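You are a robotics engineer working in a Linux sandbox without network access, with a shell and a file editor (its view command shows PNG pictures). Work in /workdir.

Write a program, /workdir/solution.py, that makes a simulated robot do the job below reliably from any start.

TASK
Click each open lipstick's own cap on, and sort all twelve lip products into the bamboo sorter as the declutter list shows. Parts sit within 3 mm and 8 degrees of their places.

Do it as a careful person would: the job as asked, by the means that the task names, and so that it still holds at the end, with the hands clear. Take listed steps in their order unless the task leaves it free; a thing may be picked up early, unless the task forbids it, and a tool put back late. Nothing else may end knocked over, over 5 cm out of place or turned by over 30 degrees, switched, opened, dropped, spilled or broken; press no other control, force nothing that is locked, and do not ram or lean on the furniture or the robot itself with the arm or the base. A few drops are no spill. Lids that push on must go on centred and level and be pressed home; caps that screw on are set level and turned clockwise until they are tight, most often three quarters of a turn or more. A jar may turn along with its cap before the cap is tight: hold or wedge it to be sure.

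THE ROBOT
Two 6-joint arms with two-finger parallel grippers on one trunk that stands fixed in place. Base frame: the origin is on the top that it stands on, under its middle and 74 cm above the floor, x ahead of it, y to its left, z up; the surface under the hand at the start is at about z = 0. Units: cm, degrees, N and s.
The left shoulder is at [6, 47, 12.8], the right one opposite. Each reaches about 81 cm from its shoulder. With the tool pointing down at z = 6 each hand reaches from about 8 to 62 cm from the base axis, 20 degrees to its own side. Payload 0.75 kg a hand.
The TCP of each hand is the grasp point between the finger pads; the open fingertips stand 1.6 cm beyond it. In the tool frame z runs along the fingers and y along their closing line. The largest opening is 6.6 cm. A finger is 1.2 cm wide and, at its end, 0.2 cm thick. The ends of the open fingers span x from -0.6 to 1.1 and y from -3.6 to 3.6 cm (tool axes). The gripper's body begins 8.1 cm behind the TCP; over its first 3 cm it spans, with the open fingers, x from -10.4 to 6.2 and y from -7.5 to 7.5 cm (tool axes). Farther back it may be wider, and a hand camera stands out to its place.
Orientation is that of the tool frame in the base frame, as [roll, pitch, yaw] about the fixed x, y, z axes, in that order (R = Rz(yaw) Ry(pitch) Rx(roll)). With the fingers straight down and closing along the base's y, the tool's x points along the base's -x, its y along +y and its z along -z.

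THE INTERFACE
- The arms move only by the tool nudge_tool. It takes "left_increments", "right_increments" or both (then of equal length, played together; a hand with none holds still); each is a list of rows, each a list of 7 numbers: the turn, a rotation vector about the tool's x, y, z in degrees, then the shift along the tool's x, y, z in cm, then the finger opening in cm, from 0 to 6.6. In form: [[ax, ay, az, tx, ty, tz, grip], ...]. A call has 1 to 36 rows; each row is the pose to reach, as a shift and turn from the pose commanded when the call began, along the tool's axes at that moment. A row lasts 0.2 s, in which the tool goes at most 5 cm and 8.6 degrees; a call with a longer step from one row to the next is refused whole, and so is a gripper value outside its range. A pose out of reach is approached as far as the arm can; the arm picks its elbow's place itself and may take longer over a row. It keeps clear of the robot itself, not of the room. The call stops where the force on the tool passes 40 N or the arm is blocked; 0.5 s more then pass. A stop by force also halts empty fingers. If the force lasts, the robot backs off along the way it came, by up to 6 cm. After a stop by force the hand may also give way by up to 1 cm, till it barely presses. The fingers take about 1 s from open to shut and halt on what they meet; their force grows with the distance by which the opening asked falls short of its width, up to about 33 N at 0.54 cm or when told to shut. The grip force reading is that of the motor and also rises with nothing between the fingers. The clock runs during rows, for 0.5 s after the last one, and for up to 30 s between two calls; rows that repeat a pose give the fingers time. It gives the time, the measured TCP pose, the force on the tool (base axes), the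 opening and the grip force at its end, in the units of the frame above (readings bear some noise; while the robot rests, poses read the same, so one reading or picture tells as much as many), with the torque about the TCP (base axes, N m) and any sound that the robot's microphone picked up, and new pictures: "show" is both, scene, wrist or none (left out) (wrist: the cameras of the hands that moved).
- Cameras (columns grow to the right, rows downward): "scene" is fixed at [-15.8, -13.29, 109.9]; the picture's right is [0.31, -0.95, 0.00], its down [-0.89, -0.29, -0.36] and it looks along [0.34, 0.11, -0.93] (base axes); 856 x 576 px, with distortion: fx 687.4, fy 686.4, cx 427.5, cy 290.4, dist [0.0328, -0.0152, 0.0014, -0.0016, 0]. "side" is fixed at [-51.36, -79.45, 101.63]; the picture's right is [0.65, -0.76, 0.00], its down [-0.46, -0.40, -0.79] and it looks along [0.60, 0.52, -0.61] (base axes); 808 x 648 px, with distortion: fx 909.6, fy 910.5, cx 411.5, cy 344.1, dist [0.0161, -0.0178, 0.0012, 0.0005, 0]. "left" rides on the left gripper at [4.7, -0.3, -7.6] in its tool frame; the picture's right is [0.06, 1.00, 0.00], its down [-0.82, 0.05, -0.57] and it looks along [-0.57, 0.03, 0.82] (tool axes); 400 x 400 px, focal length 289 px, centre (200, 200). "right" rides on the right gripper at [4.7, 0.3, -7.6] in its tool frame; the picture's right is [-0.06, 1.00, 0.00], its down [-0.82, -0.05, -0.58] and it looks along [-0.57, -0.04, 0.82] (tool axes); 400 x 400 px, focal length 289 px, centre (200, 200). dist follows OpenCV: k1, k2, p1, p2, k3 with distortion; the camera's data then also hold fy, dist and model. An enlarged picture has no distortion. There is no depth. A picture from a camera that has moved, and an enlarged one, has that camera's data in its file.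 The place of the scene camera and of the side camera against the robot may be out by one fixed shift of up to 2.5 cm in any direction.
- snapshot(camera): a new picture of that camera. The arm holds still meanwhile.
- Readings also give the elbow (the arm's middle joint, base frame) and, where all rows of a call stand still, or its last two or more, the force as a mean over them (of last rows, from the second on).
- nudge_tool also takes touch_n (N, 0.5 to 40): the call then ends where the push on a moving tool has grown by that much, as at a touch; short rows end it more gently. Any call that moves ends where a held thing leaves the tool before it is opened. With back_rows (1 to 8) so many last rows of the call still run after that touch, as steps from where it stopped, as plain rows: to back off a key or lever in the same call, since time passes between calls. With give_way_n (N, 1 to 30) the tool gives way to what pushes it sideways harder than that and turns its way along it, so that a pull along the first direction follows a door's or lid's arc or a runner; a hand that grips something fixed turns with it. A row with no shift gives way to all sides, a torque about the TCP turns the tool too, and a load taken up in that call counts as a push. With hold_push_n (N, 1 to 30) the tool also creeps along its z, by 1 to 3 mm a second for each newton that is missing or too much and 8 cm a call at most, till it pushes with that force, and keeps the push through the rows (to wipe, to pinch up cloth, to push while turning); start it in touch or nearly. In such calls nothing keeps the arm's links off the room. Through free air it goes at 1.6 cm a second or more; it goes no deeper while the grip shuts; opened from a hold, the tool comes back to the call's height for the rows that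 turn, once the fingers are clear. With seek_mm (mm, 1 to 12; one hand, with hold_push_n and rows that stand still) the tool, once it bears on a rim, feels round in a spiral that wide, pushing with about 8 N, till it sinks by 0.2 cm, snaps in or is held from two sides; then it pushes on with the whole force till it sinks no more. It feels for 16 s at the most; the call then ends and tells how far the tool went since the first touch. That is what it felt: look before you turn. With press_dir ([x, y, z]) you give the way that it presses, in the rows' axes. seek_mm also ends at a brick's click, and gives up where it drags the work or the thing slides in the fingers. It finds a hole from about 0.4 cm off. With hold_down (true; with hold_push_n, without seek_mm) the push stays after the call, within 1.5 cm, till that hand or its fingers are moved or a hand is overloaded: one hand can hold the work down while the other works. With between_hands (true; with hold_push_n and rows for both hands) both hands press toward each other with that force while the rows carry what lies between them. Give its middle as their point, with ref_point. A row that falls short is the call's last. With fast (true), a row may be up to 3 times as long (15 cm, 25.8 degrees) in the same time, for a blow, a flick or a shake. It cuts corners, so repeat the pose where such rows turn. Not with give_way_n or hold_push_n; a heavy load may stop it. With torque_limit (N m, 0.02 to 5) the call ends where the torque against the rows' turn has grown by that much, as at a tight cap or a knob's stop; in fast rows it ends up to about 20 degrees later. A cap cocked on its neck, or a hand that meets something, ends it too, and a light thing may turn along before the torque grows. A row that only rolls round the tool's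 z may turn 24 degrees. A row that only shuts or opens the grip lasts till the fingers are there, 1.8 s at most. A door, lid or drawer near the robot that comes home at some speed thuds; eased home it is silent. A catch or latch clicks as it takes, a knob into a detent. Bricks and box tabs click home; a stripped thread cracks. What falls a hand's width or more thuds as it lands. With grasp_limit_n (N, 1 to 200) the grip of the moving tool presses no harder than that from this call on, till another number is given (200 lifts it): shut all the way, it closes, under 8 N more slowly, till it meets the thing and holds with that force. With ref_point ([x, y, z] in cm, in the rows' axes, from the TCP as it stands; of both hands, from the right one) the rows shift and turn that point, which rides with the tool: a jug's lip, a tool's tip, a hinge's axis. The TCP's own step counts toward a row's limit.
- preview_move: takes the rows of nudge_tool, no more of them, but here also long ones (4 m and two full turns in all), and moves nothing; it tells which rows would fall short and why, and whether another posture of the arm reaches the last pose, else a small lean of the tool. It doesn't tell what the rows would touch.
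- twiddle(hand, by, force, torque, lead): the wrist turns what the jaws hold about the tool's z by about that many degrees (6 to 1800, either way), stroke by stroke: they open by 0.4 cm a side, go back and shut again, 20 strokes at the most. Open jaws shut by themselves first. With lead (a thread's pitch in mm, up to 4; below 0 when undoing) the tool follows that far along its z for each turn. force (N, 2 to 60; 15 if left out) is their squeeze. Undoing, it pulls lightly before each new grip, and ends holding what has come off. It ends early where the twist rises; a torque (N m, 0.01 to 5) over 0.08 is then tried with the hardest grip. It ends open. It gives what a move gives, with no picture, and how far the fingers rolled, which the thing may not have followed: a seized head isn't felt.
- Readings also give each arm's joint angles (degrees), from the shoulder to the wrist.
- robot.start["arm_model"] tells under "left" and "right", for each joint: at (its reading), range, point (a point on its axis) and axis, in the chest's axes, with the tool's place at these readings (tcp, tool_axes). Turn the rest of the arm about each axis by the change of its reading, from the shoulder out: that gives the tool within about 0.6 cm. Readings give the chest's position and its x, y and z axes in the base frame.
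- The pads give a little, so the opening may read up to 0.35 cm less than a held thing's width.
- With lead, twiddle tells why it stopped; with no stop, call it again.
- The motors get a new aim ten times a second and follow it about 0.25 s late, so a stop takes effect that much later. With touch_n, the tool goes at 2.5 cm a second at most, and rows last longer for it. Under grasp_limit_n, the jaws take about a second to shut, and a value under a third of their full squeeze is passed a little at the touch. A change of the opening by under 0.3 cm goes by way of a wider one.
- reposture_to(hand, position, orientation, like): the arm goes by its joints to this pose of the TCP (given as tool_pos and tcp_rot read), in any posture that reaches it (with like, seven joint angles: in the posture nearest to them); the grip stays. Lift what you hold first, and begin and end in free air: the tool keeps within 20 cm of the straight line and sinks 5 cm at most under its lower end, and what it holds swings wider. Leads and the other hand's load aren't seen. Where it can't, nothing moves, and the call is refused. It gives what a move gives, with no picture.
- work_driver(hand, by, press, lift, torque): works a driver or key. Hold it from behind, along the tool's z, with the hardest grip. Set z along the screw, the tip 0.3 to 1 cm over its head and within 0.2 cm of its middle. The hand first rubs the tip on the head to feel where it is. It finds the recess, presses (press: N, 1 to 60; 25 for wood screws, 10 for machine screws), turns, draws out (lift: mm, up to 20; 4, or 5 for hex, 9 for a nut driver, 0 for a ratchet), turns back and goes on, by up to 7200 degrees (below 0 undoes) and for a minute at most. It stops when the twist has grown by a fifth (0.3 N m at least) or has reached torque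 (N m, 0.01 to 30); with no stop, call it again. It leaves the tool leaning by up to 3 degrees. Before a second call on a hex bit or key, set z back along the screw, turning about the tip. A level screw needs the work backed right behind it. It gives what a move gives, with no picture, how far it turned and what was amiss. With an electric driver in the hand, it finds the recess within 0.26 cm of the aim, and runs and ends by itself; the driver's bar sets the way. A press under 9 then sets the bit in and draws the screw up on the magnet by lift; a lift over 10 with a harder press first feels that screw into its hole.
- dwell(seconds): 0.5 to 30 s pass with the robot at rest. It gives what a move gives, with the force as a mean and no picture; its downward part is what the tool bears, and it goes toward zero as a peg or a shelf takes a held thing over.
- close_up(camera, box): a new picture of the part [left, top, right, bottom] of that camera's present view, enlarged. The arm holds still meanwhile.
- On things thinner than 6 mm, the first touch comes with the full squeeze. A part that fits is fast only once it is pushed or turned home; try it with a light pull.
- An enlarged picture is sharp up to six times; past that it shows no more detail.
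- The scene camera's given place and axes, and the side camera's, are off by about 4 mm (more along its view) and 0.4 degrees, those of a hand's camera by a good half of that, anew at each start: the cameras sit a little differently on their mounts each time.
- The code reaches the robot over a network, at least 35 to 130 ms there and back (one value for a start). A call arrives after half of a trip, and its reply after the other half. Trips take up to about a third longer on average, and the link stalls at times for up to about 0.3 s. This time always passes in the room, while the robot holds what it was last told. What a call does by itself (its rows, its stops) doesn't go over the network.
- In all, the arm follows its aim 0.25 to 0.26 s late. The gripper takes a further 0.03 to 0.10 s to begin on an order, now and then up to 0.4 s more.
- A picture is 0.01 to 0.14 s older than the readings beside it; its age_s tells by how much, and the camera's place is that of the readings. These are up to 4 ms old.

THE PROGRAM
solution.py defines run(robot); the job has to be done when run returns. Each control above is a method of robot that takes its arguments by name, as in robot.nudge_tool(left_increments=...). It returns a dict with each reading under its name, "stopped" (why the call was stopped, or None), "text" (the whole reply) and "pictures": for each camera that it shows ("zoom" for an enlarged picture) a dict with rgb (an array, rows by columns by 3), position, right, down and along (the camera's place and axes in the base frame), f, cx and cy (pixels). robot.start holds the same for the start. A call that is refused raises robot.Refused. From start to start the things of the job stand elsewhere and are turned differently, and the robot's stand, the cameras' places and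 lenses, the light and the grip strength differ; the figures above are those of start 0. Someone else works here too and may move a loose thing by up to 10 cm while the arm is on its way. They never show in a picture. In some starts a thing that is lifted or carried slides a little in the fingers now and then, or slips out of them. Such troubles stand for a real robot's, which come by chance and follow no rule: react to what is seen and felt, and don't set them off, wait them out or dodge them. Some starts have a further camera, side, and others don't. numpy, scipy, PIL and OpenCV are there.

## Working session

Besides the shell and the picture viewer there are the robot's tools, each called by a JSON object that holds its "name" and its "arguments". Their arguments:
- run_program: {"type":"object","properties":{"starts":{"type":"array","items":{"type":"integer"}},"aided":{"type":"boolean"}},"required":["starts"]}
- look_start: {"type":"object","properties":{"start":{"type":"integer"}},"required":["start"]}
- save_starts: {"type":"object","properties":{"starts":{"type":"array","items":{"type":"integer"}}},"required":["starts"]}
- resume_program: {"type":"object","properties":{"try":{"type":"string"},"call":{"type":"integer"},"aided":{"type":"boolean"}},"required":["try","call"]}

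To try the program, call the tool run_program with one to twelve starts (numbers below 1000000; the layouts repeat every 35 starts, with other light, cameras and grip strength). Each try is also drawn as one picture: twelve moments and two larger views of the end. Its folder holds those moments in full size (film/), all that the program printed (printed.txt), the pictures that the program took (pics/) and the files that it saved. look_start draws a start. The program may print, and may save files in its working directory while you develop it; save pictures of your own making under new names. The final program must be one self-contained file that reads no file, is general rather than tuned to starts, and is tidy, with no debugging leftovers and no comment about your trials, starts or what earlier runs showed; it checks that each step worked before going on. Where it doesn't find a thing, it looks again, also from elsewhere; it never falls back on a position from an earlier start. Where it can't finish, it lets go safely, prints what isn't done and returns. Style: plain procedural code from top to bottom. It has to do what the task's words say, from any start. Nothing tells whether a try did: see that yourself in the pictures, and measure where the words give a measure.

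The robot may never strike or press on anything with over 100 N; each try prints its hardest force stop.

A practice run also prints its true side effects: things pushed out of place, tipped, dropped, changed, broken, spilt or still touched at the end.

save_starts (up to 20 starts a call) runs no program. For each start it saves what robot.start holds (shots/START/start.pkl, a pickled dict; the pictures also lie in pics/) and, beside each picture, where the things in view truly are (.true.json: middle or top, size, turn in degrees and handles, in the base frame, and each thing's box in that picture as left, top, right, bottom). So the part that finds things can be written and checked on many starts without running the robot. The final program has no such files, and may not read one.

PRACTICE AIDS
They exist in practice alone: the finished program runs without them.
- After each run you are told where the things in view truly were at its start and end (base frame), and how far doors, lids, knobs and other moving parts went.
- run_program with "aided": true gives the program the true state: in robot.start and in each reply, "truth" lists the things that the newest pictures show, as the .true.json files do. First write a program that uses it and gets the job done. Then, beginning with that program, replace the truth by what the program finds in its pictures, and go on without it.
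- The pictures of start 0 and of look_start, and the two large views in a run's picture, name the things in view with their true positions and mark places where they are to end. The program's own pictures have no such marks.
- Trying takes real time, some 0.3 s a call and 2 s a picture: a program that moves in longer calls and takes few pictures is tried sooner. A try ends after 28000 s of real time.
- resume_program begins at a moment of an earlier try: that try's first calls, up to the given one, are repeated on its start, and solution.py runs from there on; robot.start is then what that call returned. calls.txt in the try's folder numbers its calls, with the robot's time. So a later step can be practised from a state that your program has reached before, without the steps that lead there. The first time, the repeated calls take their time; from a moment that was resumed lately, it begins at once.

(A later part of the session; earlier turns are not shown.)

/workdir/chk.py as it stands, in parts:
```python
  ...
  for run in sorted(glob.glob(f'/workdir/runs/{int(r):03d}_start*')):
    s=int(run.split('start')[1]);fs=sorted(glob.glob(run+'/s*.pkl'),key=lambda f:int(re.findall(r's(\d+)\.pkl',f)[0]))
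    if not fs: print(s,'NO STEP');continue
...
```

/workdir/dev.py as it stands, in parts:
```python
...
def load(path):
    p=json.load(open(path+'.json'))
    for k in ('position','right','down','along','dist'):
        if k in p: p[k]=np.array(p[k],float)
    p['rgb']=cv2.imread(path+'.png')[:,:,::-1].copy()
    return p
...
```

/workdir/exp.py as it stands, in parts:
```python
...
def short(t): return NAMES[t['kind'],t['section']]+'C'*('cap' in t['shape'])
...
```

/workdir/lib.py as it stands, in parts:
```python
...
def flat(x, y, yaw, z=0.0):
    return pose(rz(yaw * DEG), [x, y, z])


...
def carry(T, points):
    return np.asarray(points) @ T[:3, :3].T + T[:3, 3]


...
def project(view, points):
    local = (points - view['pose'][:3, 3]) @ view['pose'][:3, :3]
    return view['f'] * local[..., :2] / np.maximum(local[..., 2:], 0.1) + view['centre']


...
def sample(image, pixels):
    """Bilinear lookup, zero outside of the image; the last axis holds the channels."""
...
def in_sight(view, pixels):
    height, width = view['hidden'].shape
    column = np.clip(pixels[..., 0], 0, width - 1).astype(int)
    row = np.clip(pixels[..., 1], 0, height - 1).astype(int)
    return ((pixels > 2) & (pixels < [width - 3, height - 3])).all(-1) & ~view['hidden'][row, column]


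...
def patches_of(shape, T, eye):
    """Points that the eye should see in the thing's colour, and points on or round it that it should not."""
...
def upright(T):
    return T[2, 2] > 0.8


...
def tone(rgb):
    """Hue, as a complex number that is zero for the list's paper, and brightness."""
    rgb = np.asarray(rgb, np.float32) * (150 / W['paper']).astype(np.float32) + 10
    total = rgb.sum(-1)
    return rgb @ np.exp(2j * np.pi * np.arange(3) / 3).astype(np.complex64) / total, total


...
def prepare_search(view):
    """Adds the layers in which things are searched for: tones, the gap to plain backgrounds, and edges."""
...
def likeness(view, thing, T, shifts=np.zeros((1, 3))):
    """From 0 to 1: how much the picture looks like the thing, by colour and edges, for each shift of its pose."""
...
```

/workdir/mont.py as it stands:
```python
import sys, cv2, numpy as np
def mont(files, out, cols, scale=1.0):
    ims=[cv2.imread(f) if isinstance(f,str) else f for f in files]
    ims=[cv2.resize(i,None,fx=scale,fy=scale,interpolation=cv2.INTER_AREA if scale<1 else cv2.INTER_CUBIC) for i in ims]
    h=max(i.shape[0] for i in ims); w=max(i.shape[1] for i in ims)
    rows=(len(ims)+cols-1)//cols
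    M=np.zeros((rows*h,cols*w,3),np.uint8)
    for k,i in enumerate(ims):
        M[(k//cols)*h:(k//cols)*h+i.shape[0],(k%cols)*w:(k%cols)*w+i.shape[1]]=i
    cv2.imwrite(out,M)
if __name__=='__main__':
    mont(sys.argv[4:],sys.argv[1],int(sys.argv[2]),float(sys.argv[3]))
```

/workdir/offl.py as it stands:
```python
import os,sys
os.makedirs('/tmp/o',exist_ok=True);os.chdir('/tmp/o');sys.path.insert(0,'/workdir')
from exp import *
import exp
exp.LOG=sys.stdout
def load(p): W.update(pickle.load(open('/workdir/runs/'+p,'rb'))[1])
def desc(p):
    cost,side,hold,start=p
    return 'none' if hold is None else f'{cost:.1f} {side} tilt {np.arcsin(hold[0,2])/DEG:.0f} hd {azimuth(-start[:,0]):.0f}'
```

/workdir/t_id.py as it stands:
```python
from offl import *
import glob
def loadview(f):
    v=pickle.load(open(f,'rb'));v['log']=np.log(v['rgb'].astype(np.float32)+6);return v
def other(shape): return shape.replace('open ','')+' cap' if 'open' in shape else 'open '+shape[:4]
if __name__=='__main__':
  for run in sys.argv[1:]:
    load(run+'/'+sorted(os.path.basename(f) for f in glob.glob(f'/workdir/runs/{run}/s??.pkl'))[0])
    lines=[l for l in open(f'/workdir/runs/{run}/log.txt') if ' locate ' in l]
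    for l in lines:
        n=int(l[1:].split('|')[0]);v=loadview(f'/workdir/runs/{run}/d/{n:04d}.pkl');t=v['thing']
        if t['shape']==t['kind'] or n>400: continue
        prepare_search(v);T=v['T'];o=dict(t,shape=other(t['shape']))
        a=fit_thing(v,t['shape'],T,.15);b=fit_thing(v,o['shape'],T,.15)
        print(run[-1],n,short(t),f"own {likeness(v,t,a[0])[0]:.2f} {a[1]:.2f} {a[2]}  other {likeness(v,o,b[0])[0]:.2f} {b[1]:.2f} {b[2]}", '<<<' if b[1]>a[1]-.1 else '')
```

```bash
cd /workdir; grep -n "found\|checked\|borne\|rather\|== plan" runs/040_start173/log.txt | cut -c1-260 | head -70; cat lg.sh sb.sh dm.py
```

```text
11:[62|275] checked wine:0NONE wineC:0NONE toffee:0NONE toffeeC:0NONE lemon:0NONE aqua:0NONE sand:0NONE sandC:0NONE magenta:0NONE magentaC:0NONE blueberry:0NONE ruby:0NONE tangerine:0NONE tangerineC:0NONE grape:0NONE grapeC:0NONE lime:0NONE amber:0NONE
12:[63|367] borne magentaC 0.92 0.83 [45.88 32.32  0.  ] 
13:[64|369] borne tangerineC 0.93 0.93 [25.18 39.58 -0.  ] 
14:[64|369] rather the GIVE AWAY slim lipstick's cap 0.47
15:[65|371] borne toffeeC 0.84 0.81 [46.98 37.41  0.  ] 
16:[65|371] rather the KEEP wide lipstick's cap 0.45
17:[66|373] borne wineC 0.80 0.85 [24.49 34.68 -0.  ] 
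18:[66|373] rather the KEEP slim lipstick's cap 0.46
19:[67|375] borne grapeC 0.86 0.84 [19.7  10.69  0.  ] 
20:[67|375] rather the GIVE AWAY wide lipstick's cap 0.49
21:[68|403] borne sandC 0.62 0.85 [23.83 17.72 -0.  ] 
22:[68|403] rather the MAYBE slim lipstick's cap 0.50
23:[69|405] borne grape 0.70 0.69 [25.53 23.62  0.99] lying
24:[70|408] borne sand 0.51 0.75 [35.32 33.06  0.7 ] 
25:[70|408] found scene sand:50 sandC:54 tangerine:0NONE grape:54L
26:[72|414] found left [29.64 42.83] sand:50 sandC:54 tangerine:0NONE grape:54L
27:[74|425] found left [22.97 30.03] sand:50 sandC:54 tangerine:0NONE grape:54L
28:[76|437] found left [ 8.09 23.09] sand:50 sandC:54 tangerine:0NONE grape:54L
29:[78|446] found left [9.49 7.15] sand:50 sandC:54 tangerine:0NONE grape:54L
30:[80|457] found left [33.   14.83] sand:50 sandC:54 tangerine:0NONE grape:54L
31:[82|466] found left [46.57 36.13] sand:50 sandC:54 tangerine:0NONE grape:54L
32:[85|478] found right [ 29.64 -42.83] sand:50 sandC:54 tangerine:0NONE grape:54L
33:[87|486] found right [ 22.97 -30.03] sand:50 sandC:54 tangerine:0NONE grape:54L
34:[89|494] found right [  8.09 -23.09] sand:50 sandC:54 tangerine:0NONE grape:54L
35:[91|501] found right [ 9.49 -7.15] sand:50 sandC:54 tangerine:0NONE grape:54L
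36:[93|510] found right [ 33.   -14.83] sand:50 sandC:54 tangerine:0NONE grape:54L
37:[95|519] found right [ 46.57 -36.13] sand:50 sandC:54 tangerine:0NONE grape:54L
38:[95|520] == plan wineC 0.80 left tilt 0.00 heading -24.00 [24.81 34.54  4.3 ] -> [40.56 28.42  5.28]
62:[125|588] == plan toffeeC 1.70 left tilt 12.00 heading -12.00 [47.11 37.38  4.06] -> [20.72 39.32  3.6 ]
86:[154|651] == plan sandC 0.09 left tilt 0.00 heading -24.00 [24.15 17.58  4.3 ] -> [35.32 33.06  5.28]
110:[184|722] == plan magentaC 0.44 left tilt 12.00 heading -48.00 [45.97 32.22  4.06] -> [21.72 -2.49  3.6 ]
134:[214|797] == plan grape 2.88 left tilt 62.00 heading -176.62 [19.86 23.28  1.72] -> [15.5  5.5  0. ]
150:[234|864] == plan grapeC 0.01 left tilt 0.00 heading -72.00 [19.8  10.36  3.9 ] -> [14.81  5.32  3.6 ]
173:[262|928] == plan tangerineC 0.05 left tilt 0.00 heading -12.00 [25.53 39.51  4.3 ] -> [21.5  4.   0. ]
190:[285|989] == plan grape 0.10 left tilt 0.00 heading -84.00 [15.52  5.02  6.9 ] -> [15.5 -0.5  0. ]
206:[305|1039] == plan magenta 0.01 right tilt 0.00 heading 72.00 [21.85 -2.23  6.9 ] -> [21.5 -3.5  0. ]
222:[327|1103] == plan aqua 3.69 right tilt 22.00 heading 172.15 [ 18.78 -35.63   2.74] -> [30.58 11.    2.35]
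253:[367|1202] == plan aqua 0.23 left tilt 0.00 heading -89.37 [30.6  11.69  5.11] -> [12.5  8.5  0. ]
268:[387|1258] == plan aqua 0.07 left tilt 0.00 heading -90.90 [12.4  9.   2.5] -> [30.58 11.    2.35]
288:[412|1313] == plan ruby 1.17 right tilt 0.00 heading -106.77 [ 56.44 -35.3    2.5 ] -> [30.58 -1.8   2.35]
308:[440|1396] == plan amber 0.49 right tilt 0.00 heading 149.36 [ 10.46 -13.18   2.5 ] -> [ 30.58 -14.6    2.35]
330:[470|1463] == plan lemon 4.48 right tilt 30.00 heading -84.00 [ 26.71 -49.85   3.21] -> [35.08 11.    2.1 ]
349:[497|1531] == plan blueberry 0.64 right tilt 12.00 heading 36.00 [ 33.21 -28.63   3.51] -> [35.08 -1.8   2.1 ]
367:[523|1596] == plan lime 0.02 right tilt 0.00 heading 0.00 [ 54.55 -50.05   2.95] -> [ 35.08 -14.6    2.1 ]
385:[549|1658] == plan toffee 1.89 left tilt 12.00 heading -132.00 [20.55 39.13  7.06] -> [39.98  8.    0.8 ]
406:[576|1733] == plan magenta 0.54 right tilt 12.00 heading 72.00 [21.57 -3.33  7.06] -> [39.98 -4.8   0.8 ]
429:[606|1812] == plan grape 0.01 right tilt 0.00 heading 72.00 [15.48 -0.25  6.9 ] -> [ 39.97 -17.6    0.8 ]
450:[634|1881] == plan wine 0.08 left tilt 0.00 heading -24.03 [41.02 28.24  8.7 ] -> [39.98 14.    0.8 ]
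471:[664|1953] == plan sand 1.05 left tilt 12.00 heading -24.03 [35.47 32.98  8.86] -> [39.98  1.2   0.8 ]
496:[706|2057] checked sand:57 tangerine:0NONE
497:[706|2062] found scene sand:57 tangerine:0NONE
498:[708|2077] found left [29.64 42.83] sand:57 tangerine:0NONE
499:[710|2084] found left [22.97 30.03] sand:57 tangerine:0NONE
500:[712|2093] found left [ 8.09 23.09] sand:57 tangerine:0NONE
501:[714|2100] found left [9.49 7.15] sand:57 tangerine:0NONE
502:[716|2109] found left [33.   14.83] sand:57 tangerine:0NONE
503:[718|2118] found left [46.57 36.13] sand:57 tangerine:0NONE
504:[721|2129] found right [ 29.64 -42.83] sand:57 tangerine:0NONE
505:[723|2137] found right [ 22.97 -30.03] sand:57 tangerine:0NONE
506:[725|2146] found right [  8.09 -23.09] sand:57 tangerine:0NONE
507:[727|2154] found right [ 9.49 -7.15] sand:57 tangerine:0NONE
508:[729|2162] found right [ 33.   -14.83] sand:57 tangerine:0NONE
509:[731|2171] found right [ 46.57 -36.13] sand:57 tangerine:0NONE
514:[745|2205] checked sand:57 tangerine:0NONE tangerineC:72NONE
515:[746|2225] borne tangerineC 0.88 0.77 [21.41  3.78 -0.  ] 
516:[746|2225] rather the GIVE AWAY slim lipstick's cap 0.46
517:[746|2225] found scene sand:57 tangerine:0NONE tangerineC:53
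518:[748|2230] found left [29.64 42.83] sand:57 tangerine:0NONE tangerineC:53
519:[750|2238] found left [22.97 30.03] sand:57 tangerine:0NONE tangerineC:53
520:[752|2250] found left [ 8.09 23.09] sand:57 tangerine:0NONE tangerineC:53
#!/bin/bash
# lg.sh RUN START FROM TO : log lines
awk -F'[][|]' -v a=$3 -v b=$4 '$2>=a && $2<=b' runs/$(printf %03d $1)_start$2/log.txt | grep -v "fixture\|checked\|found" | cut -c1-150
#!/bin/bash
# sb.sh RUN START [before] [after]: log context of setbacks
grep -v "fixture\|rather\|calibration" runs/$(printf %03d $1)_start$2/log.txt | cut -c1-135 | grep -B${3:-6} -A${4:-3} setback
import sys,glob,cv2
from mont import mont
# dm.py RUN START n n-m ...   (or several groups separated by /)
fs=[]
for g in ' '.join(sys.argv[1:]).split(' / '):
    a=g.split();r=f'runs/{int(a[0]):03d}_start{a[1]}';al=sorted(glob.glob(r+'/d/[0-9]*.jpg'))
    for x in a[2:]:
        lo,hi=(x.split('-')*2)[:2];fs+=[f for f in al if int(lo)<=int(f[-8:-4])<=int(hi)]
print(len(fs));mont(fs[:20],'v/a.png',5,1)
```

```bash
cd /workdir; export OMP_NUM_THREADS=1 OPENBLAS_NUM_THREADS=1; cat > t_a.py <<'E'
from t_id import *
load('040_start173/s95.pkl')
print('paper',W['paper'],{k:np.round(v) for k,v in W['table_colours'].items()})
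for t in W['things']:
    if 'cap' not in t['shape']: print(short(t),t['colour'],np.round(tone(t['colour'])[0],3),tone(t['colour'])[1])
v=loadview('/workdir/runs/040_start173/d/survey0062.pkl')
p=project(v,np.array([[36,33,3.]]))[0].astype(int)
a=v['rgb'][p[1]-170:p[1]+170,p[0]-220:p[0]+220]
p=project(v,carry(W['list']@SHEET,[[14,0,0]]))[0].astype(int)
b=v['rgb'][max(0,p[1]-200):p[1]+200,p[0]-400:p[0]+400]
c=loadview('/workdir/runs/040_start173/d/0070.pkl')['rgb']
im=np.zeros((1100,1500,3),np.uint8);im[:680,:880]=cv2.resize(a,None,fx=2,fy=2,interpolation=cv2.INTER_CUBIC);im[690:690+b.shape[0],:b.shape[1]]=b
c=cv2.resize(c,None,fx=600/max(c.shape),fy=600/max(c.shape));im[:c.shape[0],890:890+c.shape[1]]=c
cv2.imwrite('/workdir/v/a.png',im[:,:,::-1])
prepare_search(v)
for n in('wine','sand','tangerine'):
    print(n,[round(float(likeness(v,by(n),flat(x,y,0,.7))[0]),2) for x,y in((40.56,28.42),(40.56,37.6),(35.35,33.03))])
E
python3 t_a.py
```

```text
paper [143. 141. 139.] {'scene': array([[127., 110.,  89.]]), 'left': array([[151., 133., 112.],
       [142., 124., 102.],
       [148., 130., 106.],
       [165., 148., 127.],
       [157., 137., 112.],
       [142., 123., 100.],
       [189., 168., 140.],
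       [132., 113.,  90.],
       [141., 122., 100.]]), 'right': array([[146., 127., 101.],
       [131., 113.,  90.],
       [150., 130., 104.],
       [150., 133., 106.],
       [158., 138., 112.],
       [156., 138., 111.],
       [150., 131., 104.]])}
wine [74. 26. 33.] (0.269-0.04j) 170.89346
toffee [67. 43. 31.] (0.171+0.059j) 179.47763
lemon [145. 128.  37.] (0.179+0.233j) 358.1962
aqua [ 38. 102. 104.] (-0.243-0.011j) 290.60098
sand [135. 112.  91.] (0.085+0.047j) 388.95877
magenta [146.  49.  99.] (0.215-0.138j) 342.10904
blueberry [ 39.  56. 103.] (-0.184-0.185j) 241.63464
ruby [121.  27.  34.] (0.424-0.031j) 222.33711
tangerine [161.  79.  36.] (0.334+0.122j) 321.77258
grape [ 67.  43. 100.] (-0.026-0.212j) 253.93808
lime [ 62. 105.  46.] (-0.061+0.21j) 256.37738
amber [141. 103.  40.] (0.216+0.174j) 330.64203
wine [0.62, 0.07, 0.24]
sand [0.37, 0.46, 0.51]
tangerine [0.01, 0.01, 0.51]
```

View /workdir/v/a.png

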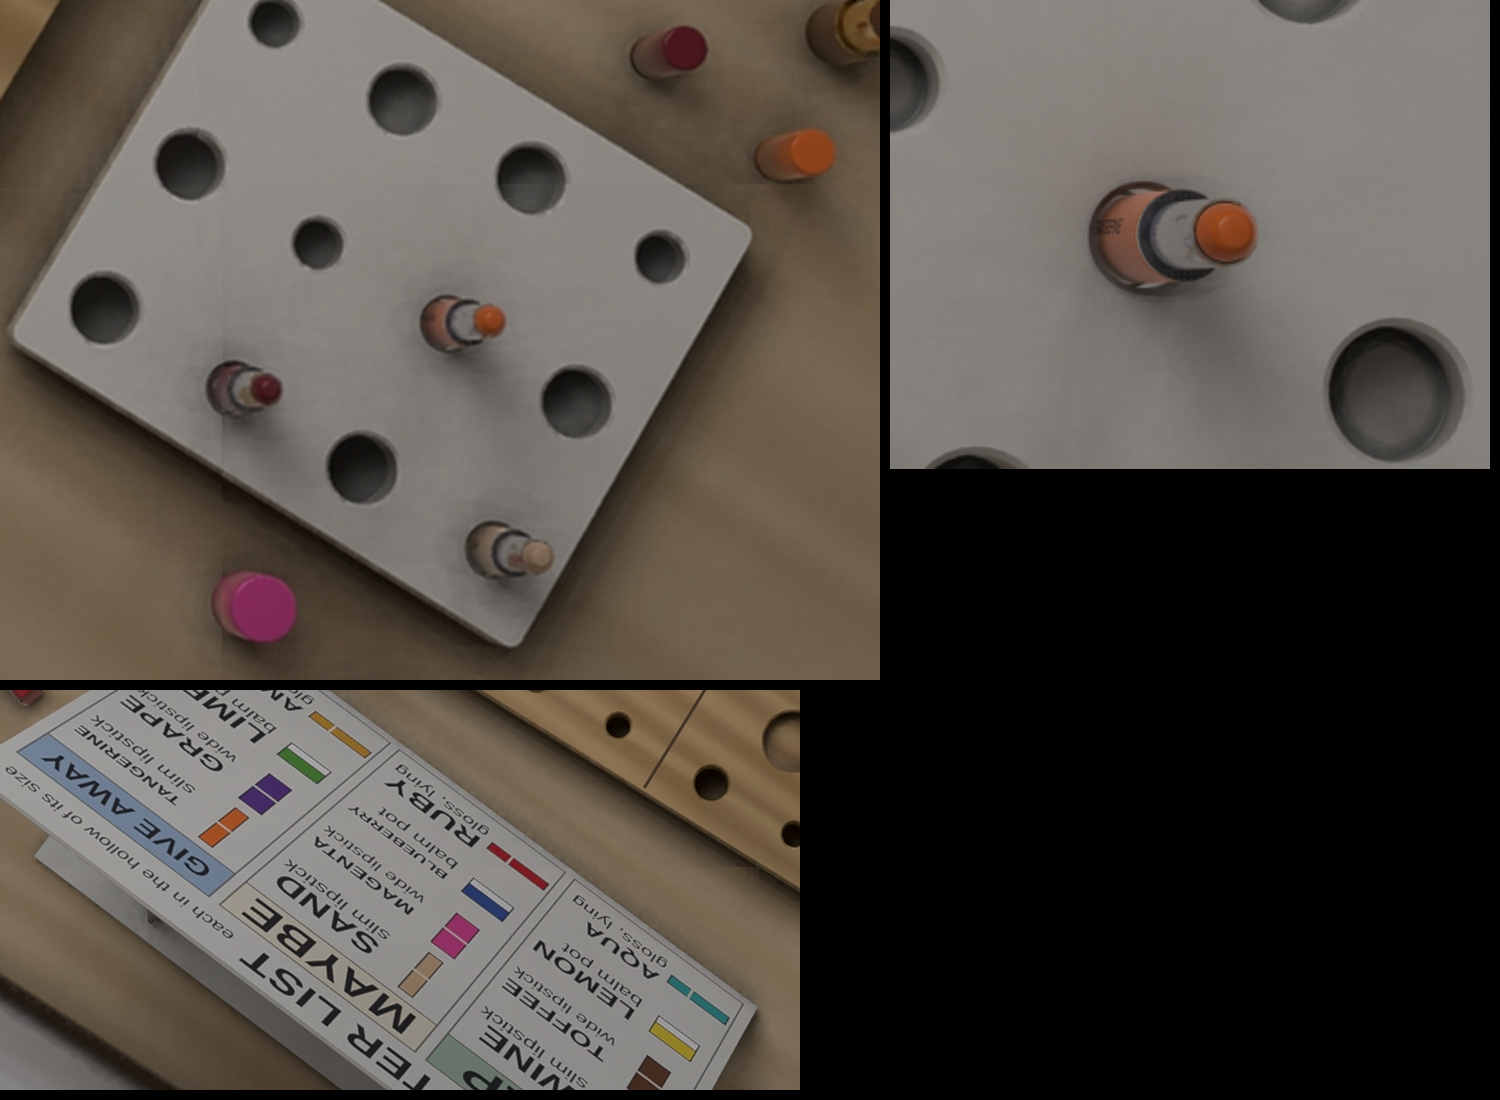

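```bash
cd /workdir; export OMP_NUM_THREADS=1 OPENBLAS_NUM_THREADS=1; cat > t_col.py <<'E'
from t_id import *
import re
out=[]
for run in sorted(glob.glob('/workdir/runs/0*_start*')):
    r=int(os.path.basename(run)[:3])
    if r not in(27,29,36,38,39,40): continue
    fs=sorted(glob.glob(run+'/s[0-9]*.pkl'),key=lambda f:int(re.findall(r's(\d+)\.pkl',f)[0]))
    if not fs or run.endswith('036_start46'): continue
    W.update(pickle.load(open(fs[0],'rb'))[1]);W.setdefault('table',W['sorter'])
    cols={(t['kind'],t['section']):complex(tone(t['colour'])[0]) for t in W['things']};lights={(t['kind'],t['section']):float(tone(t['colour'])[1]) for t in W['things']}
    def add(v,t,T,what,n):
        pts=patches_of(t['shape'],T,v['pose'][:3,3])[0];px=project(v,pts);ok=in_sight(v,px)
        if ok.sum()<3: return
        s=sample(v['tones'],px[ok]);out.append(dict(run=os.path.basename(run),n=n,what=what,cam=v['camera'],shape=t['shape'],kind=t['kind'],section=t['section'],hues=s[:,0]+1j*s[:,1],light=s[:,2],local=carry(inv(T),pts[ok]),cols=cols,lights=lights,up=upright(T),seen=ok.mean()))
    for l in open(run+'/log.txt'):
        w=l.split()
        if w[1] in('locate','borne') and float(w[4])>.5:
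            n=int(l[1:].split('|')[0]);v=loadview(f'{run}/d/{n:04d}.pkl')
            if 'thing' not in v: continue
            prepare_search(v);add(v,v['thing'],v['T'],w[1],n)
    sv=sorted(glob.glob(run+'/d/survey*.pkl'))
    if sv and int(sv[0][-8:-4])<100:
        v=loadview(sv[0]);prepare_search(v)
        for t in W['things']:
            if t['pose'] is not None: add(v,t,t['pose'],'mosaic',0)
    print(run,len(out),flush=True)
pickle.dump(out,open('/workdir/col.pkl','wb'))
E
python3 t_col.py | tail -3
```

```text
/workdir/runs/040_start151 1337
/workdir/runs/040_start166 1432
/workdir/runs/040_start173 1533
```

```bash
cd /workdir; export OMP_NUM_THREADS=1 OPENBLAS_NUM_THREADS=1; cat > t_col2.py <<'E'
from offl import *
import collections
D=pickle.load(open('/workdir/col.pkl','rb'))
def telling(d,q):
    h=d['hues'];k=np.abs(h)>=np.quantile(np.abs(h),1-q);return np.median(h[k].real)+1j*np.median(h[k].imag),np.median(d['light'][k])
for q in(.15,.3,.5):
  print('== q',q);G=collections.defaultdict(list)
  for d in D:
    h,l=telling(d,q);g=[abs(h-d['cols'][d['kind'],s]) for s in range(3)];own=g.pop(d['section'])
    G[d['shape'],d['section']].append((min(g)-own,own,h,d))
  for k in sorted(G):
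    a=sorted(G[k],key=lambda x:x[0])
    print(k,len(a),f"own med {np.median([x[1] for x in a]):.2f} max {max(x[1] for x in a):.2f} margin med {np.median([x[0] for x in a]):.2f}",*[f"| {x[0]:.2f} {x[3]['run'][:3]}/{x[3]['run'][9:]}/{x[3]['n']} {x[3]['cam'][0]}" for x in a[:4] if x[0]<.05])
E
python3 t_col2.py
```

```text
== q 0.15
('gloss', 0) 106 own med 0.02 max 0.05 margin med 0.49
('gloss', 1) 70 own med 0.05 max 0.13 margin med 0.29
('gloss', 2) 64 own med 0.02 max 0.08 margin med 0.27
('open slim', 0) 47 own med 0.03 max 0.22 margin med 0.13 | -0.18 027/3/65 l | -0.17 036/59/100 l | -0.17 040/148/85 l | -0.16 029/45/72 l
('open slim', 1) 65 own med 0.02 max 0.25 margin med 0.18 | -0.25 040/173/70 s | -0.24 040/173/166 l | -0.22 040/173/0 s | -0.06 040/173/171 l
('open slim', 2) 44 own med 0.01 max 0.19 margin med 0.16 | -0.10 027/6/164 l | -0.10 036/59/208 l | -0.07 027/5/198 l | -0.06 040/148/201 l
('open wide', 0) 43 own med 0.04 max 0.07 margin med 0.19
('open wide', 1) 58 own med 0.03 max 0.14 margin med 0.16 | -0.08 040/166/170 l | -0.07 029/51/200 l | -0.07 029/47/179 l | -0.06 040/151/247 l
('open wide', 2) 55 own med 0.02 max 0.30 margin med 0.21 | -0.27 036/69/227 l | -0.25 036/69/247 l | -0.23 029/47/244 l | -0.20 040/151/324 l
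('pot', 0) 90 own med 0.05 max 0.11 margin med 0.23
('pot', 1) 58 own med 0.04 max 0.18 margin med 0.41
('pot', 2) 60 own med 0.05 max 0.07 margin med 0.20
('slim', 0) 60 own med 0.07 max 0.12 margin med 0.10
('slim', 1) 55 own med 0.04 max 0.27 margin med 0.15 | -0.26 040/173/692 l | -0.03 040/173/668 l | -0.03 040/173/666 l
('slim', 2) 62 own med 0.04 max 0.10 margin med 0.17
('slim cap', 0) 62 own med 0.05 max 0.20 margin med 0.13 | -0.19 027/5/0 s
('slim cap', 1) 69 own med 0.04 max 0.08 margin med 0.15
('slim cap', 2) 67 own med 0.03 max 0.07 margin med 0.17
('wide', 0) 60 own med 0.05 max 0.09 margin med 0.17
('wide', 1) 59 own med 0.05 max 0.12 margin med 0.14 | 0.05 027/5/533 l
('wide', 2) 84 own med 0.02 max 0.06 margin med 0.22
('wide cap', 0) 66 own med 0.03 max 0.09 margin med 0.18
('wide cap', 1) 67 own med 0.02 max 0.11 margin med 0.18
('wide cap', 2) 62 own med 0.01 max 0.03 margin med 0.23
== q 0.3
('gloss', 0) 106 own med 0.02 max 0.07 margin med 0.48
('gloss', 1) 70 own med 0.04 max 0.13 margin med 0.29
('gloss', 2) 64 own med 0.02 max 0.11 margin med 0.27
('open slim', 0) 47 own med 0.05 max 0.22 margin med 0.09 | -0.18 027/3/65 l | -0.17 036/59/100 l | -0.17 040/148/85 l | -0.16 029/45/72 l
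('open slim', 1) 65 own med 0.01 max 0.25 margin med 0.18 | -0.23 040/173/70 s | -0.20 040/173/166 l | -0.20 040/173/0 s | -0.00 040/173/171 l
('open slim', 2) 44 own med 0.03 max 0.19 margin med 0.13 | -0.10 027/6/164 l | -0.10 036/59/208 l | -0.07 027/5/198 l | -0.06 040/148/201 l
('open wide', 0) 43 own med 0.03 max 0.07 margin med 0.20
('open wide', 1) 58 own med 0.03 max 0.15 margin med 0.16 | -0.09 029/51/200 l | -0.07 040/166/170 l | -0.07 029/47/179 l | -0.06 027/5/169 l
('open wide', 2) 55 own med 0.02 max 0.28 margin med 0.21 | -0.22 036/69/227 l | -0.18 036/80/256 l | -0.17 027/3/248 l | -0.17 029/47/244 l
('pot', 0) 90 own med 0.04 max 0.12 margin med 0.23
('pot', 1) 58 own med 0.03 max 0.22 margin med 0.40 | 0.02 036/59/0 s
('pot', 2) 60 own med 0.04 max 0.06 margin med 0.20
('slim', 0) 60 own med 0.05 max 0.09 margin med 0.12
('slim', 1) 55 own med 0.03 max 0.15 margin med 0.16 | -0.04 040/173/692 l | 0.01 040/173/666 l
('slim', 2) 62 own med 0.03 max 0.09 margin med 0.17
('slim cap', 0) 62 own med 0.05 max 0.20 margin med 0.13 | -0.19 027/5/0 s
('slim cap', 1) 69 own med 0.04 max 0.08 margin med 0.15
('slim cap', 2) 67 own med 0.02 max 0.06 margin med 0.17
('wide', 0) 60 own med 0.04 max 0.09 margin med 0.18
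('wide', 1) 59 own med 0.04 max 0.11 margin med 0.15 | 0.05 027/5/533 l
('wide', 2) 84 own med 0.02 max 0.07 margin med 0.22
('wide cap', 0) 66 own med 0.03 max 0.10 margin med 0.19
('wide cap', 1) 67 own med 0.02 max 0.10 margin med 0.18 | 0.03 027/1/155 l
('wide cap', 2) 62 own med 0.01 max 0.03 margin med 0.23
== q 0.5
('gloss', 0) 106 own med 0.03 max 0.09 margin med 0.46
('gloss', 1) 70 own med 0.04 max 0.14 margin med 0.28
('gloss', 2) 64 own med 0.02 max 0.13 margin med 0.27
('open slim', 0) 47 own med 0.09 max 0.22 margin med 0.03 | -0.18 027/3/65 l | -0.17 040/148/85 l | -0.16 040/173/112 l | -0.16 029/45/72 l
('open slim', 1) 65 own med 0.01 max 0.23 margin med 0.19 | -0.21 040/173/70 s | -0.16 040/173/166 l | -0.11 040/173/0 s
('open slim', 2) 44 own med 0.06 max 0.20 margin med 0.08 | -0.12 027/6/164 l | -0.10 036/59/208 l | -0.10 027/6/160 l | -0.09 036/69/299 l
('open wide', 0) 43 own med 0.03 max 0.05 margin med 0.20
('open wide', 1) 58 own med 0.04 max 0.16 margin med 0.15 | -0.11 029/51/200 l | -0.08 027/3/149 l | -0.08 027/5/169 l | -0.07 029/47/179 l
('open wide', 2) 55 own med 0.04 max 0.26 margin med 0.18 | -0.17 036/69/227 l | -0.17 036/80/247 l | -0.17 036/80/256 l | -0.16 036/69/247 l
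('pot', 0) 90 own med 0.03 max 0.17 margin med 0.23 | 0.01 038/1010/79 s | 0.01 038/1010/0 s | 0.02 036/69/21 s | 0.03 036/69/0 s
('pot', 1) 58 own med 0.03 max 0.24 margin med 0.40 | -0.02 036/59/0 s
('pot', 2) 60 own med 0.04 max 0.06 margin med 0.20
('slim', 0) 60 own med 0.03 max 0.08 margin med 0.14
('slim', 1) 55 own med 0.02 max 0.10 margin med 0.16
('slim', 2) 62 own med 0.03 max 0.09 margin med 0.16
('slim cap', 0) 62 own med 0.04 max 0.20 margin med 0.13 | -0.19 027/5/0 s | 0.04 029/47/63 l
('slim cap', 1) 69 own med 0.03 max 0.08 margin med 0.16
('slim cap', 2) 67 own med 0.02 max 0.06 margin med 0.17
('wide', 0) 60 own med 0.04 max 0.08 margin med 0.18
('wide', 1) 59 own med 0.04 max 0.11 margin med 0.14 | 0.05 027/5/533 l
('wide', 2) 84 own med 0.02 max 0.10 margin med 0.22
('wide cap', 0) 66 own med 0.02 max 0.10 margin med 0.19
('wide cap', 1) 67 own med 0.02 max 0.09 margin med 0.18 | 0.04 027/1/157 l | 0.04 027/1/155 l
('wide cap', 2) 62 own med 0.01 max 0.03 margin med 0.23
```

```bash
cd /workdir; export OMP_NUM_THREADS=1 OPENBLAS_NUM_THREADS=1; cat > t_col2.py <<'E'
from offl import *
import collections
D=pickle.load(open('/workdir/col.pkl','rb'))
def telling(d,q):
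    h=d['hues']
    if 'open' in d['shape']: h=h[d['local'][:,2]>PROFILES[d['shape']][-2][0]]
    if len(h)<3: return None,0
    k=np.abs(h)>=np.quantile(np.abs(h),1-q);return np.median(h[k].real)+1j*np.median(h[k].imag),len(h)
for q in(.25,):
  print('== q',q);G=collections.defaultdict(list)
  for d in D:
    h,l=telling(d,q)
    if h is None: continue
    g=[abs(h-d['cols'][d['kind'],s]) for s in range(3)];own=g.pop(d['section'])
    G[d['shape'],d['section']].append((min(g)-own,own,h,d,l))
  for k in sorted(G):
    a=sorted(G[k],key=lambda x:x[0])
    print(k,len(a),f"n {np.median([x[4] for x in a])} own med {np.median([x[1] for x in a]):.2f} max {max(x[1] for x in a):.2f} margin med {np.median([x[0] for x in a]):.2f}",*[f"| {x[0]:.2f} {x[3]['run'][:3]}/{x[3]['run'][9:]}/{x[3]['n']} {x[3]['cam'][0]} n{x[4]} {x[2]:.2f}" for x in a[:6] if x[0]<.06])
E
python3 t_col2.py
```

```text
== q 0.25
('gloss', 0) 106 n 124.0 own med 0.02 max 0.05 margin med 0.48
('gloss', 1) 70 n 129.0 own med 0.05 max 0.12 margin med 0.29
('gloss', 2) 64 n 128.0 own med 0.02 max 0.10 margin med 0.27
('open slim', 0) 32 n 5.0 own med 0.02 max 0.10 margin med 0.14 | 0.01 027/3/60 l n3 0.18+0.00j | 0.04 029/56/71 l n3 0.19-0.01j
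('open slim', 1) 49 n 5.0 own med 0.02 max 0.25 margin med 0.17 | -0.25 040/173/70 s n6 0.33+0.11j | -0.24 040/173/166 l n3 0.33+0.11j | -0.22 040/173/0 s n6 0.32+0.11j
('open slim', 2) 30 n 5.0 own med 0.01 max 0.03 margin med 0.17
('open wide', 0) 25 n 9.0 own med 0.03 max 0.07 margin med 0.19
('open wide', 1) 43 n 6.0 own med 0.03 max 0.07 margin med 0.16
('open wide', 2) 43 n 7.0 own med 0.02 max 0.06 margin med 0.21
('pot', 0) 90 n 94.0 own med 0.05 max 0.12 margin med 0.23
('pot', 1) 58 n 93.0 own med 0.03 max 0.21 margin med 0.40 | 0.05 036/59/0 s n89 -0.03-0.04j
('pot', 2) 60 n 94.5 own med 0.05 max 0.06 margin med 0.20
('slim', 0) 60 n 42.0 own med 0.06 max 0.10 margin med 0.11
('slim', 1) 55 n 51.0 own med 0.03 max 0.24 margin med 0.16 | -0.22 040/173/692 l n52 0.32+0.12j | -0.01 040/173/666 l n57 0.21+0.05j | -0.00 040/173/668 l n51 0.20+0.05j
('slim', 2) 62 n 59.0 own med 0.03 max 0.10 margin med 0.17
('slim cap', 0) 62 n 24.0 own med 0.05 max 0.20 margin med 0.13 | -0.19 027/5/0 s n30 0.09+0.06j
('slim cap', 1) 69 n 24.0 own med 0.04 max 0.08 margin med 0.15
('slim cap', 2) 67 n 24.0 own med 0.03 max 0.06 margin med 0.17
('wide', 0) 60 n 61.0 own med 0.05 max 0.09 margin med 0.18
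('wide', 1) 59 n 74.0 own med 0.04 max 0.11 margin med 0.15 | 0.05 027/5/533 l n69 0.28-0.06j | 0.06 036/80/545 l n85 0.29-0.06j
('wide', 2) 84 n 61.0 own med 0.02 max 0.07 margin med 0.22
('wide cap', 0) 66 n 40.0 own med 0.03 max 0.10 margin med 0.19
('wide cap', 1) 67 n 43.0 own med 0.02 max 0.11 margin med 0.18 | 0.03 027/1/155 l n43 0.22-0.06j | 0.05 027/1/157 l n46 0.24-0.07j | 0.05 027/3/280 l n48 0.28-0.06j | 0.06 027/3/264 l n46 0.28-0.06j
('wide cap', 2) 62 n 40.5 own med 0.01 max 0.03 margin med 0.23
```

```bash
cd /workdir; grep -n "wineC\|wine " runs/027_start5/log.txt | head; ./sb.sh 40 166 8 8; ./sb.sh 40 148 7 5
```

```text
1:[14|116] found scene wine:68 wineC:77 toffee:69 toffeeC:76 lemon:98 aqua:71 sand:41 sandC:40 magenta:76 magentaC:91 blueberry:96 ruby:70 tangerine:76 tangerineC:94 grape:76 grapeC:79 lime:96 amber:65
18:[48|260] == plan wineC 0.19 left tilt 0.00 heading -60.00 [25.78 36.87  4.3 ] -> [40.64 33.36  5.28]
19:[50|266] locate wineC 0.81 0.89 [25.57 37.27 -0.  ] moved [-0.04  0.09 -0.  ]
20:[52|272] locate wineC 0.80 0.93 [25.55 37.27 -0.  ] moved [-0.02  0.01 -0.  ]
23:[57|281] held wineC 0.71 0.95 change [ 0.77 -0.45 -0.13 -0.   -0.01  0.02]
24:[59|290] held wineC 0.62 0.89 change [-0.02  0.08  0.02 -0.01 -0.    0.01]
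26:[60|291] locate wine 0.62 0.75 [40.66 33.31  0.7 ] moved [ 0.02 -0.04  0.  ]
27:[64|300] held wineC 0.65 0.93 change [ 0.04  0.03  0.01  0.   -0.   -0.01]
29:[65|301] locate wine 0.25 0.82 [40.66 33.31  0.7 ] moved [-0. -0.  0.]
41:[78|320] locate wine 0.74 0.82 [40.71 33.36  0.7 ] moved [ 0.    0.06 -0.  ]
[245|772] push [ 0.03 -0.06 -0.28] 0.00
[246|774] push [-0.06 -0.02 -0.06] 0.05
[247|775] !! nudge_tool None snap
[247|775] push [-0.07 -0.03  0.09] 0.11
[250|781] locate grape 0.83 0.75 [41.46 39.14  0.  ] moved [ 0.06 -0.01 -0.  ]
[259|800] == plan ruby 0.44 left tilt 0.00 heading 0.01 [6.42 9.93 2.5 ] -> [25.52  8.19  2.35]
[261|812] locate ruby 0.86 0.77 [ 6.95 10.03 -0.  ] moved [ 0.08  0.1  -0.  ]
[263|816] locate ruby 0.00 0.07 [ 6.81 10.51 -0.  ] moved [-0.14  0.47 -0.  ]
[263|816] setback the MAYBE gloss is not where it was
[275|851] checked sand:43 ruby:72NONE
[275|859] found scene sand:43
[275|867] == plan ruby 1.53 left tilt 12.00 heading -0.23 [ 4.64 15.27  2.66] -> [25.52  8.19  2.35]
[278|899] locate ruby 0.87 0.78 [ 5.4  15.38 -0.  ] moved [ 0.1   0.12 -0.  ]
[280|903] locate ruby 0.89 0.76 [ 5.38 15.42 -0.  ] moved [-0.02  0.03  0.  ]
[282|907] grip [ 0.01 -0.07  0.  ] [-0.53 -0.09  0.49]
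[283|909] width 1.61
[285|914] held ruby 0.82 0.79 change [ 0.26 -0.52  0.   -0.04 -0.03  0.05]
--
[593|1869] == plan aqua 2.89 right tilt -12.00 heading 119.37 [  4.26 -32.09   2.52] -> [14.  -0.5  0. ]
[597|1896] locate aqua 0.81 0.64 [  4.63 -33.18  -0.  ] moved [-0.39  0.26 -0.  ]
[600|1900] locate aqua 0.83 0.69 [  4.61 -33.21  -0.  ] moved [-0.02 -0.03  0.  ]
[603|1906] grip [-0.02  0.04  0.04] [-0.24  0.3   0.07]
[604|1908] width 1.60
[606|1912] held aqua 0.71 0.86 change [ 0.27 -7.81 -0.61  0.13  0.    0.02]
[609|1929] held aqua 0.77 0.69 change [-0.09 -6.79 -0.36  0.06  0.    0.09]
[609|1929] askew [-6.74 -0.01 -0.11]
[609|1929] setback the KEEP gloss cannot be brought to its place as it is held
[614|1941] held aqua 0.78 0.80 change [-0.28 -9.7   0.51 -0.1   0.01  0.11]
[622|1970] checked aqua:82held sand:39
[622|1970] == plan aqua 4.49 right -> [25.52 20.98  2.35]
[625|1989] held aqua 0.62 0.81 change [-0.37 -2.43  0.49  0.13 -0.01 -0.1 ]
[625|1989] askew [ 3.2  -0.36  0.03]
[627|1994] held aqua 0.53 0.82 change [ 0.09  0.01  0.12  0.   -0.    0.  ]
[627|1994] askew [ 0.68 -0.13 -0.02]
[628|1996] hollow [-0.02  0.03 -0.04 -0.11 -0.18  0.08] 0.99 142
[210|730] push [-0.1  -0.03 -0.03] 0.01
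[211|732] !! nudge_tool None snap
[211|732] push [-0.17  0.05  0.11] 0.08
[214|738] locate tangerine 0.79 0.67 [35.47 38.11  0.7 ] moved [0.   0.02 0.  ]
[227|748] == plan grapeC 4.23 left tilt 30.00 heading -48.00 [24.94 33.31  4.16] -> [12.24 34.95  3.6 ]
[229|756] locate grapeC 0.79 0.49 [24.94 33.31 -0.  ] moved [-0.13  0.14 -0.  ]
[231|761] locate grapeC 0.79 0.38 [24.95 33.27 -0.  ] moved [ 0.01 -0.03 -0.  ]
[231|761] setback the GIVE AWAY wide lipstick's cap is not where it was
[244|796] checked sand:44 grapeC:81NONE
[245|809] borne grapeC 0.85 0.92 [25.07 33.17  0.  ] 
[245|809] found scene sand:44 grapeC:57
[245|811] == plan grapeC 4.24 left tilt 22.00 heading -48.00 [25.04 33.2   4.14] -> [12.24 34.95  3.6 ]
[247|820] locate grapeC 0.80 0.47 [24.98 33.28 -0.  ] moved [-0.09  0.11 -0.  ]
--
[279|901] !! nudge_tool None snap
[279|901] push [-0.06 -0.04  0.01] 0.00
[280|903] push [-0.06 -0.02  0.11] 0.11
[283|908] locate grape 0.82 0.59 [12.31 35.09 -0.  ] moved [ 0.06 -0.02 -0.  ]
[285|913] == plan aqua 0.18 right tilt 0.00 heading -27.45 [ 23.23 -45.74   2.5 ] -> [18.5 -0.5  0. ]
[289|935] locate aqua 0.89 0.65 [ 23.67 -45.98  -0.  ] moved [ 0.04 -0.03 -0.  ]
[292|940] locate aqua 0.00 0.06 [ 23.73 -45.91  -0.  ] moved [0.06 0.07 0.  ]
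[292|940] setback the KEEP gloss is not where it was
[305|976] checked aqua:75NONE sand:44
[305|986] found scene sand:44
[318|1027] == plan ruby 2.03 right tilt 22.00 heading 31.78 [ 50.44 -25.02   2.74] -> [30.6   3.32  2.35]
[320|1048] locate ruby 0.84 0.68 [ 51.42 -24.44  -0.  ] moved [ 0.26  0.13 -0.  ]
[322|1052] locate ruby 0.89 0.73 [ 51.45 -24.47  -0.  ] moved [ 0.03 -0.03  0.  ]
--
[723|2432] askew [-4.11 -0.77  0.27]
[725|2441] held aqua 0.36 0.68 change [ 0.53 -3.3  -0.48 -0.03  0.07  0.04]
[725|2441] askew [ 3.55 -0.42 -0.85]
[727|2449] held aqua 0.36 0.58 change [ 0.15 -5.41 -0.49  0.08 -0.03 -0.04]
[728|2453] held aqua 0.37 0.64 change [ 0.35 -4.07 -0.48  0.06 -0.03 -0.02]
[729|2459] held aqua 0.41 0.59 change [-0.24 -0.71  0.04  0.05  0.   -0.05]
[729|2459] askew [ 5.27  0.02 -0.23]
[729|2459] setback the KEEP gloss cannot be brought to its place as it is held
[734|2475] held aqua 0.33 0.51 change [ 0.49  1.33 -0.45  0.06 -0.02 -0.05]
[735|2479] held aqua 0.34 0.55 change [ 0.26  3.83 -0.34  0.07 -0.01 -0.06]
[736|2483] held aqua 0.32 0.51 change [ 0.14 -0.48 -0.12  0.03 -0.   -0.03]
[745|2518] checked aqua:71held sand:58
[745|2519] == plan aqua 1.23 right -> [18.5 -0.5  0. ]
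[748|2548] held aqua 0.17 0.42 change [-0.03  6.89  0.2   0.05  0.   -0.1 ]
[749|2551] held aqua 0.13 0.38 change [-0.33 -0.67  0.36  0.09 -0.02 -0.1 ]
[750|2555] held aqua 0.14 0.34 change [ 0.02  0.33 -0.02  0.03  0.01 -0.02]
[750|2555] setback the KEEP gloss cannot be made out in the fingers
[755|2568] held aqua 0.09 0.33 change [-0.   -1.1   0.02 -0.    0.   -0.01]
[756|2571] held aqua 0.15 0.47 change [  0.17 -14.27  -0.01  -0.57  -0.03   0.4 ]
[757|2575] held aqua 0.09 0.47 change [ 0.08  2.68 -0.16  0.08  0.   -0.14]
[767|2614] checked aqua:71held sand:58
[767|2620] == plan aqua 1.35 right -> [18.26  4.82  0.82]
[770|2653] held aqua 0.12 0.29 change [ 0.07 -0.65 -0.11  0.02  0.01 -0.04]
[771|2656] held aqua 0.25 0.42 change [-0.17 23.88  0.2   0.28  0.05 -0.46]
[772|2659] held aqua 0.26 0.42 change [ 0.06  0.79 -0.1   0.09 -0.   -0.15]
[772|2659] askew [24.55  6.49 -0.13]
[772|2659] setback the KEEP gloss cannot be brought to its place as it is held
[777|2672] held aqua 0.26 0.37 change [ 0.04  1.08 -0.13  0.05 -0.01 -0.06]
[778|2675] held aqua 0.25 0.42 change [ 0.04 -0.2   0.1  -0.02  0.    0.02]
[779|2678] held aqua 0.26 0.38 change [ 0.04  2.04 -0.01  0.09 -0.01 -0.11]
[781|2689] push [ 0.13  0.07 -3.13] 0.00
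[782|2691] push [ 0.09 -0.17 -2.83] 0.13
```

```bash
cd /workdir; grep -n "aqua" runs/040_start148/log.txt | grep -v "checked\|found" | cut -c1-140; ./lg.sh 40 148 779 836 | head -60; python3 dm.py 40 148 700-780
```

```text
174:[285|913] == plan aqua 0.18 right tilt 0.00 heading -27.45 [ 23.23 -45.74   2.5 ] -> [18.5 -0.5  0. ]
175:[289|935] locate aqua 0.89 0.65 [ 23.67 -45.98  -0.  ] moved [ 0.04 -0.03 -0.  ]
176:[292|940] locate aqua 0.00 0.06 [ 23.73 -45.91  -0.  ] moved [0.06 0.07 0.  ]
450:[707|2349] == plan aqua 10.50 right tilt -24.00 heading -27.17 [ 21.35 -49.59   2.46] -> [30.58 16.12  2.35]
451:[710|2380] locate aqua 0.80 0.73 [ 17.84 -47.87  -0.  ] moved [ 0.07 -0.12 -0.  ]
452:[712|2384] locate aqua 0.89 0.72 [ 17.85 -47.86  -0.  ] moved [0.01 0.01 0.  ]
455:[718|2399] held aqua 0.88 0.79 change [ 0.1  -9.99 -0.44  0.11 -0.01  0.08]
456:[721|2423] held aqua 0.06 0.53 change [-0.17  0.39  0.27  0.06 -0.02 -0.35]
457:[722|2427] held aqua 0.40 0.76 change [-0.26  2.75  0.57 -1.62 -0.05 -1.57]
458:[723|2432] held aqua 0.35 0.72 change [ 0.05  1.57  0.28  0.07  0.   -0.09]
460:[725|2441] held aqua 0.36 0.68 change [ 0.53 -3.3  -0.48 -0.03  0.07  0.04]
462:[727|2449] held aqua 0.36 0.58 change [ 0.15 -5.41 -0.49  0.08 -0.03 -0.04]
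463:[728|2453] held aqua 0.37 0.64 change [ 0.35 -4.07 -0.48  0.06 -0.03 -0.02]
464:[729|2459] held aqua 0.41 0.59 change [-0.24 -0.71  0.04  0.05  0.   -0.05]
467:[734|2475] held aqua 0.33 0.51 change [ 0.49  1.33 -0.45  0.06 -0.02 -0.05]
468:[735|2479] held aqua 0.34 0.55 change [ 0.26  3.83 -0.34  0.07 -0.01 -0.06]
469:[736|2483] held aqua 0.32 0.51 change [ 0.14 -0.48 -0.12  0.03 -0.   -0.03]
475:[745|2519] == plan aqua 1.23 right -> [18.5 -0.5  0. ]
476:[748|2548] held aqua 0.17 0.42 change [-0.03  6.89  0.2   0.05  0.   -0.1 ]
477:[749|2551] held aqua 0.13 0.38 change [-0.33 -0.67  0.36  0.09 -0.02 -0.1 ]
478:[750|2555] held aqua 0.14 0.34 change [ 0.02  0.33 -0.02  0.03  0.01 -0.02]
480:[755|2568] held aqua 0.09 0.33 change [-0.   -1.1   0.02 -0.    0.   -0.01]
481:[756|2571] held aqua 0.15 0.47 change [  0.17 -14.27  -0.01  -0.57  -0.03   0.4 ]
482:[757|2575] held aqua 0.09 0.47 change [ 0.08  2.68 -0.16  0.08  0.   -0.14]
488:[767|2620] == plan aqua 1.35 right -> [18.26  4.82  0.82]
489:[770|2653] held aqua 0.12 0.29 change [ 0.07 -0.65 -0.11  0.02  0.01 -0.04]
490:[771|2656] held aqua 0.25 0.42 change [-0.17 23.88  0.2   0.28  0.05 -0.46]
491:[772|2659] held aqua 0.26 0.42 change [ 0.06  0.79 -0.1   0.09 -0.   -0.15]
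494:[777|2672] held aqua 0.26 0.37 change [ 0.04  1.08 -0.13  0.05 -0.01 -0.06]
495:[778|2675] held aqua 0.25 0.42 change [ 0.04 -0.2   0.1  -0.02  0.    0.02]
496:[779|2678] held aqua 0.26 0.38 change [ 0.04  2.04 -0.01  0.09 -0.01 -0.11]
511:[800|2745] == plan aqua 1.50 left tilt 12.00 heading -89.59 [18.26  5.86  2.66] -> [30.57 16.11  2.35]
512:[802|2767] locate aqua 0.83 0.65 [18.24  5.28 -0.  ] moved [-0.03  0.08 -0.  ]
513:[804|2771] locate aqua 0.81 0.60 [18.23  5.31 -0.  ] moved [-0.02  0.03  0.  ]
516:[810|2784] held aqua 0.74 0.84 change [-1.11  1.66 -0.13 -0.18 -0.05 -0.08]
517:[812|2794] held aqua 0.73 0.79 change [-0.4  -0.19  0.19 -0.01  0.   -0.  ]
520:[816|2803] held aqua 0.75 0.73 change [-0.33 -2.83 -0.12  0.11 -0.01  0.14]
525:[820|2809] held aqua 0.74 0.78 change [ 0.12  1.17  0.03  0.03 -0.01 -0.07]
527:[823|2815] locate aqua 0.82 0.64 [30.63 16.28  2.44] moved [0.11 0.09 0.  ]
[779|2678] held aqua 0.26 0.38 change [ 0.04  2.04 -0.01  0.09 -0.01 -0.11]
[781|2689] push [ 0.13  0.07 -3.13] 0.00
[782|2691] push [ 0.09 -0.17 -2.83] 0.13
[783|2692] push [ 0.09 -0.2  -2.34] 0.06
[784|2694] push [ 0.09 -0.09 -1.68] 0.00
[785|2695] push [ 0.02 -0.1  -1.39] 0.14
[786|2697] push [ 0.01 -0.09 -0.75] 0.00
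[787|2698] push [-0.02 -0.12 -0.36] 0.04
[788|2700] push [-0.02 -0.14  0.  ] 0.01
[800|2745] == plan aqua 1.50 left tilt 12.00 heading -89.59 [18.26  5.86  2.66] -> [30.57 16.11  2.35]
[802|2767] locate aqua 0.83 0.65 [18.24  5.28 -0.  ] moved [-0.03  0.08 -0.  ]
[804|2771] locate aqua 0.81 0.60 [18.23  5.31 -0.  ] moved [-0.02  0.03  0.  ]
[807|2779] grip [ 0.   -0.01  0.02] [0.07 0.31 0.09]
[808|2780] width 1.60
[810|2784] held aqua 0.74 0.84 change [-1.11  1.66 -0.13 -0.18 -0.05 -0.08]
[812|2794] held aqua 0.73 0.79 change [-0.4  -0.19  0.19 -0.01  0.   -0.  ]
[812|2794] askew [-0.06  0.12  0.13]
[813|2795] hollow [ 0.02  0.03  0.22 -0.05 -0.02  0.  ] 0.93 167
[816|2803] held aqua 0.75 0.73 change [-0.33 -2.83 -0.12  0.11 -0.01  0.14]
[816|2803] lined up [0.02 0.   0.15] 2.83
[817|2805] hollow [-0.01  0.02  0.19 -0.05  0.08  0.09] 0.96 166
[818|2806] push [ 0.02  0.02 -0.6 ] 0.03
[819|2808] push [-0.06  0.07 -0.1 ] 0.00
[820|2809] held aqua 0.74 0.78 change [ 0.12  1.17  0.03  0.03 -0.01 -0.07]
[820|2809] down [-0.13 -0.01 -0.12] 1.69
[823|2815] locate aqua 0.82 0.64 [30.63 16.28  2.44] moved [0.11 0.09 0.  ]
29
```

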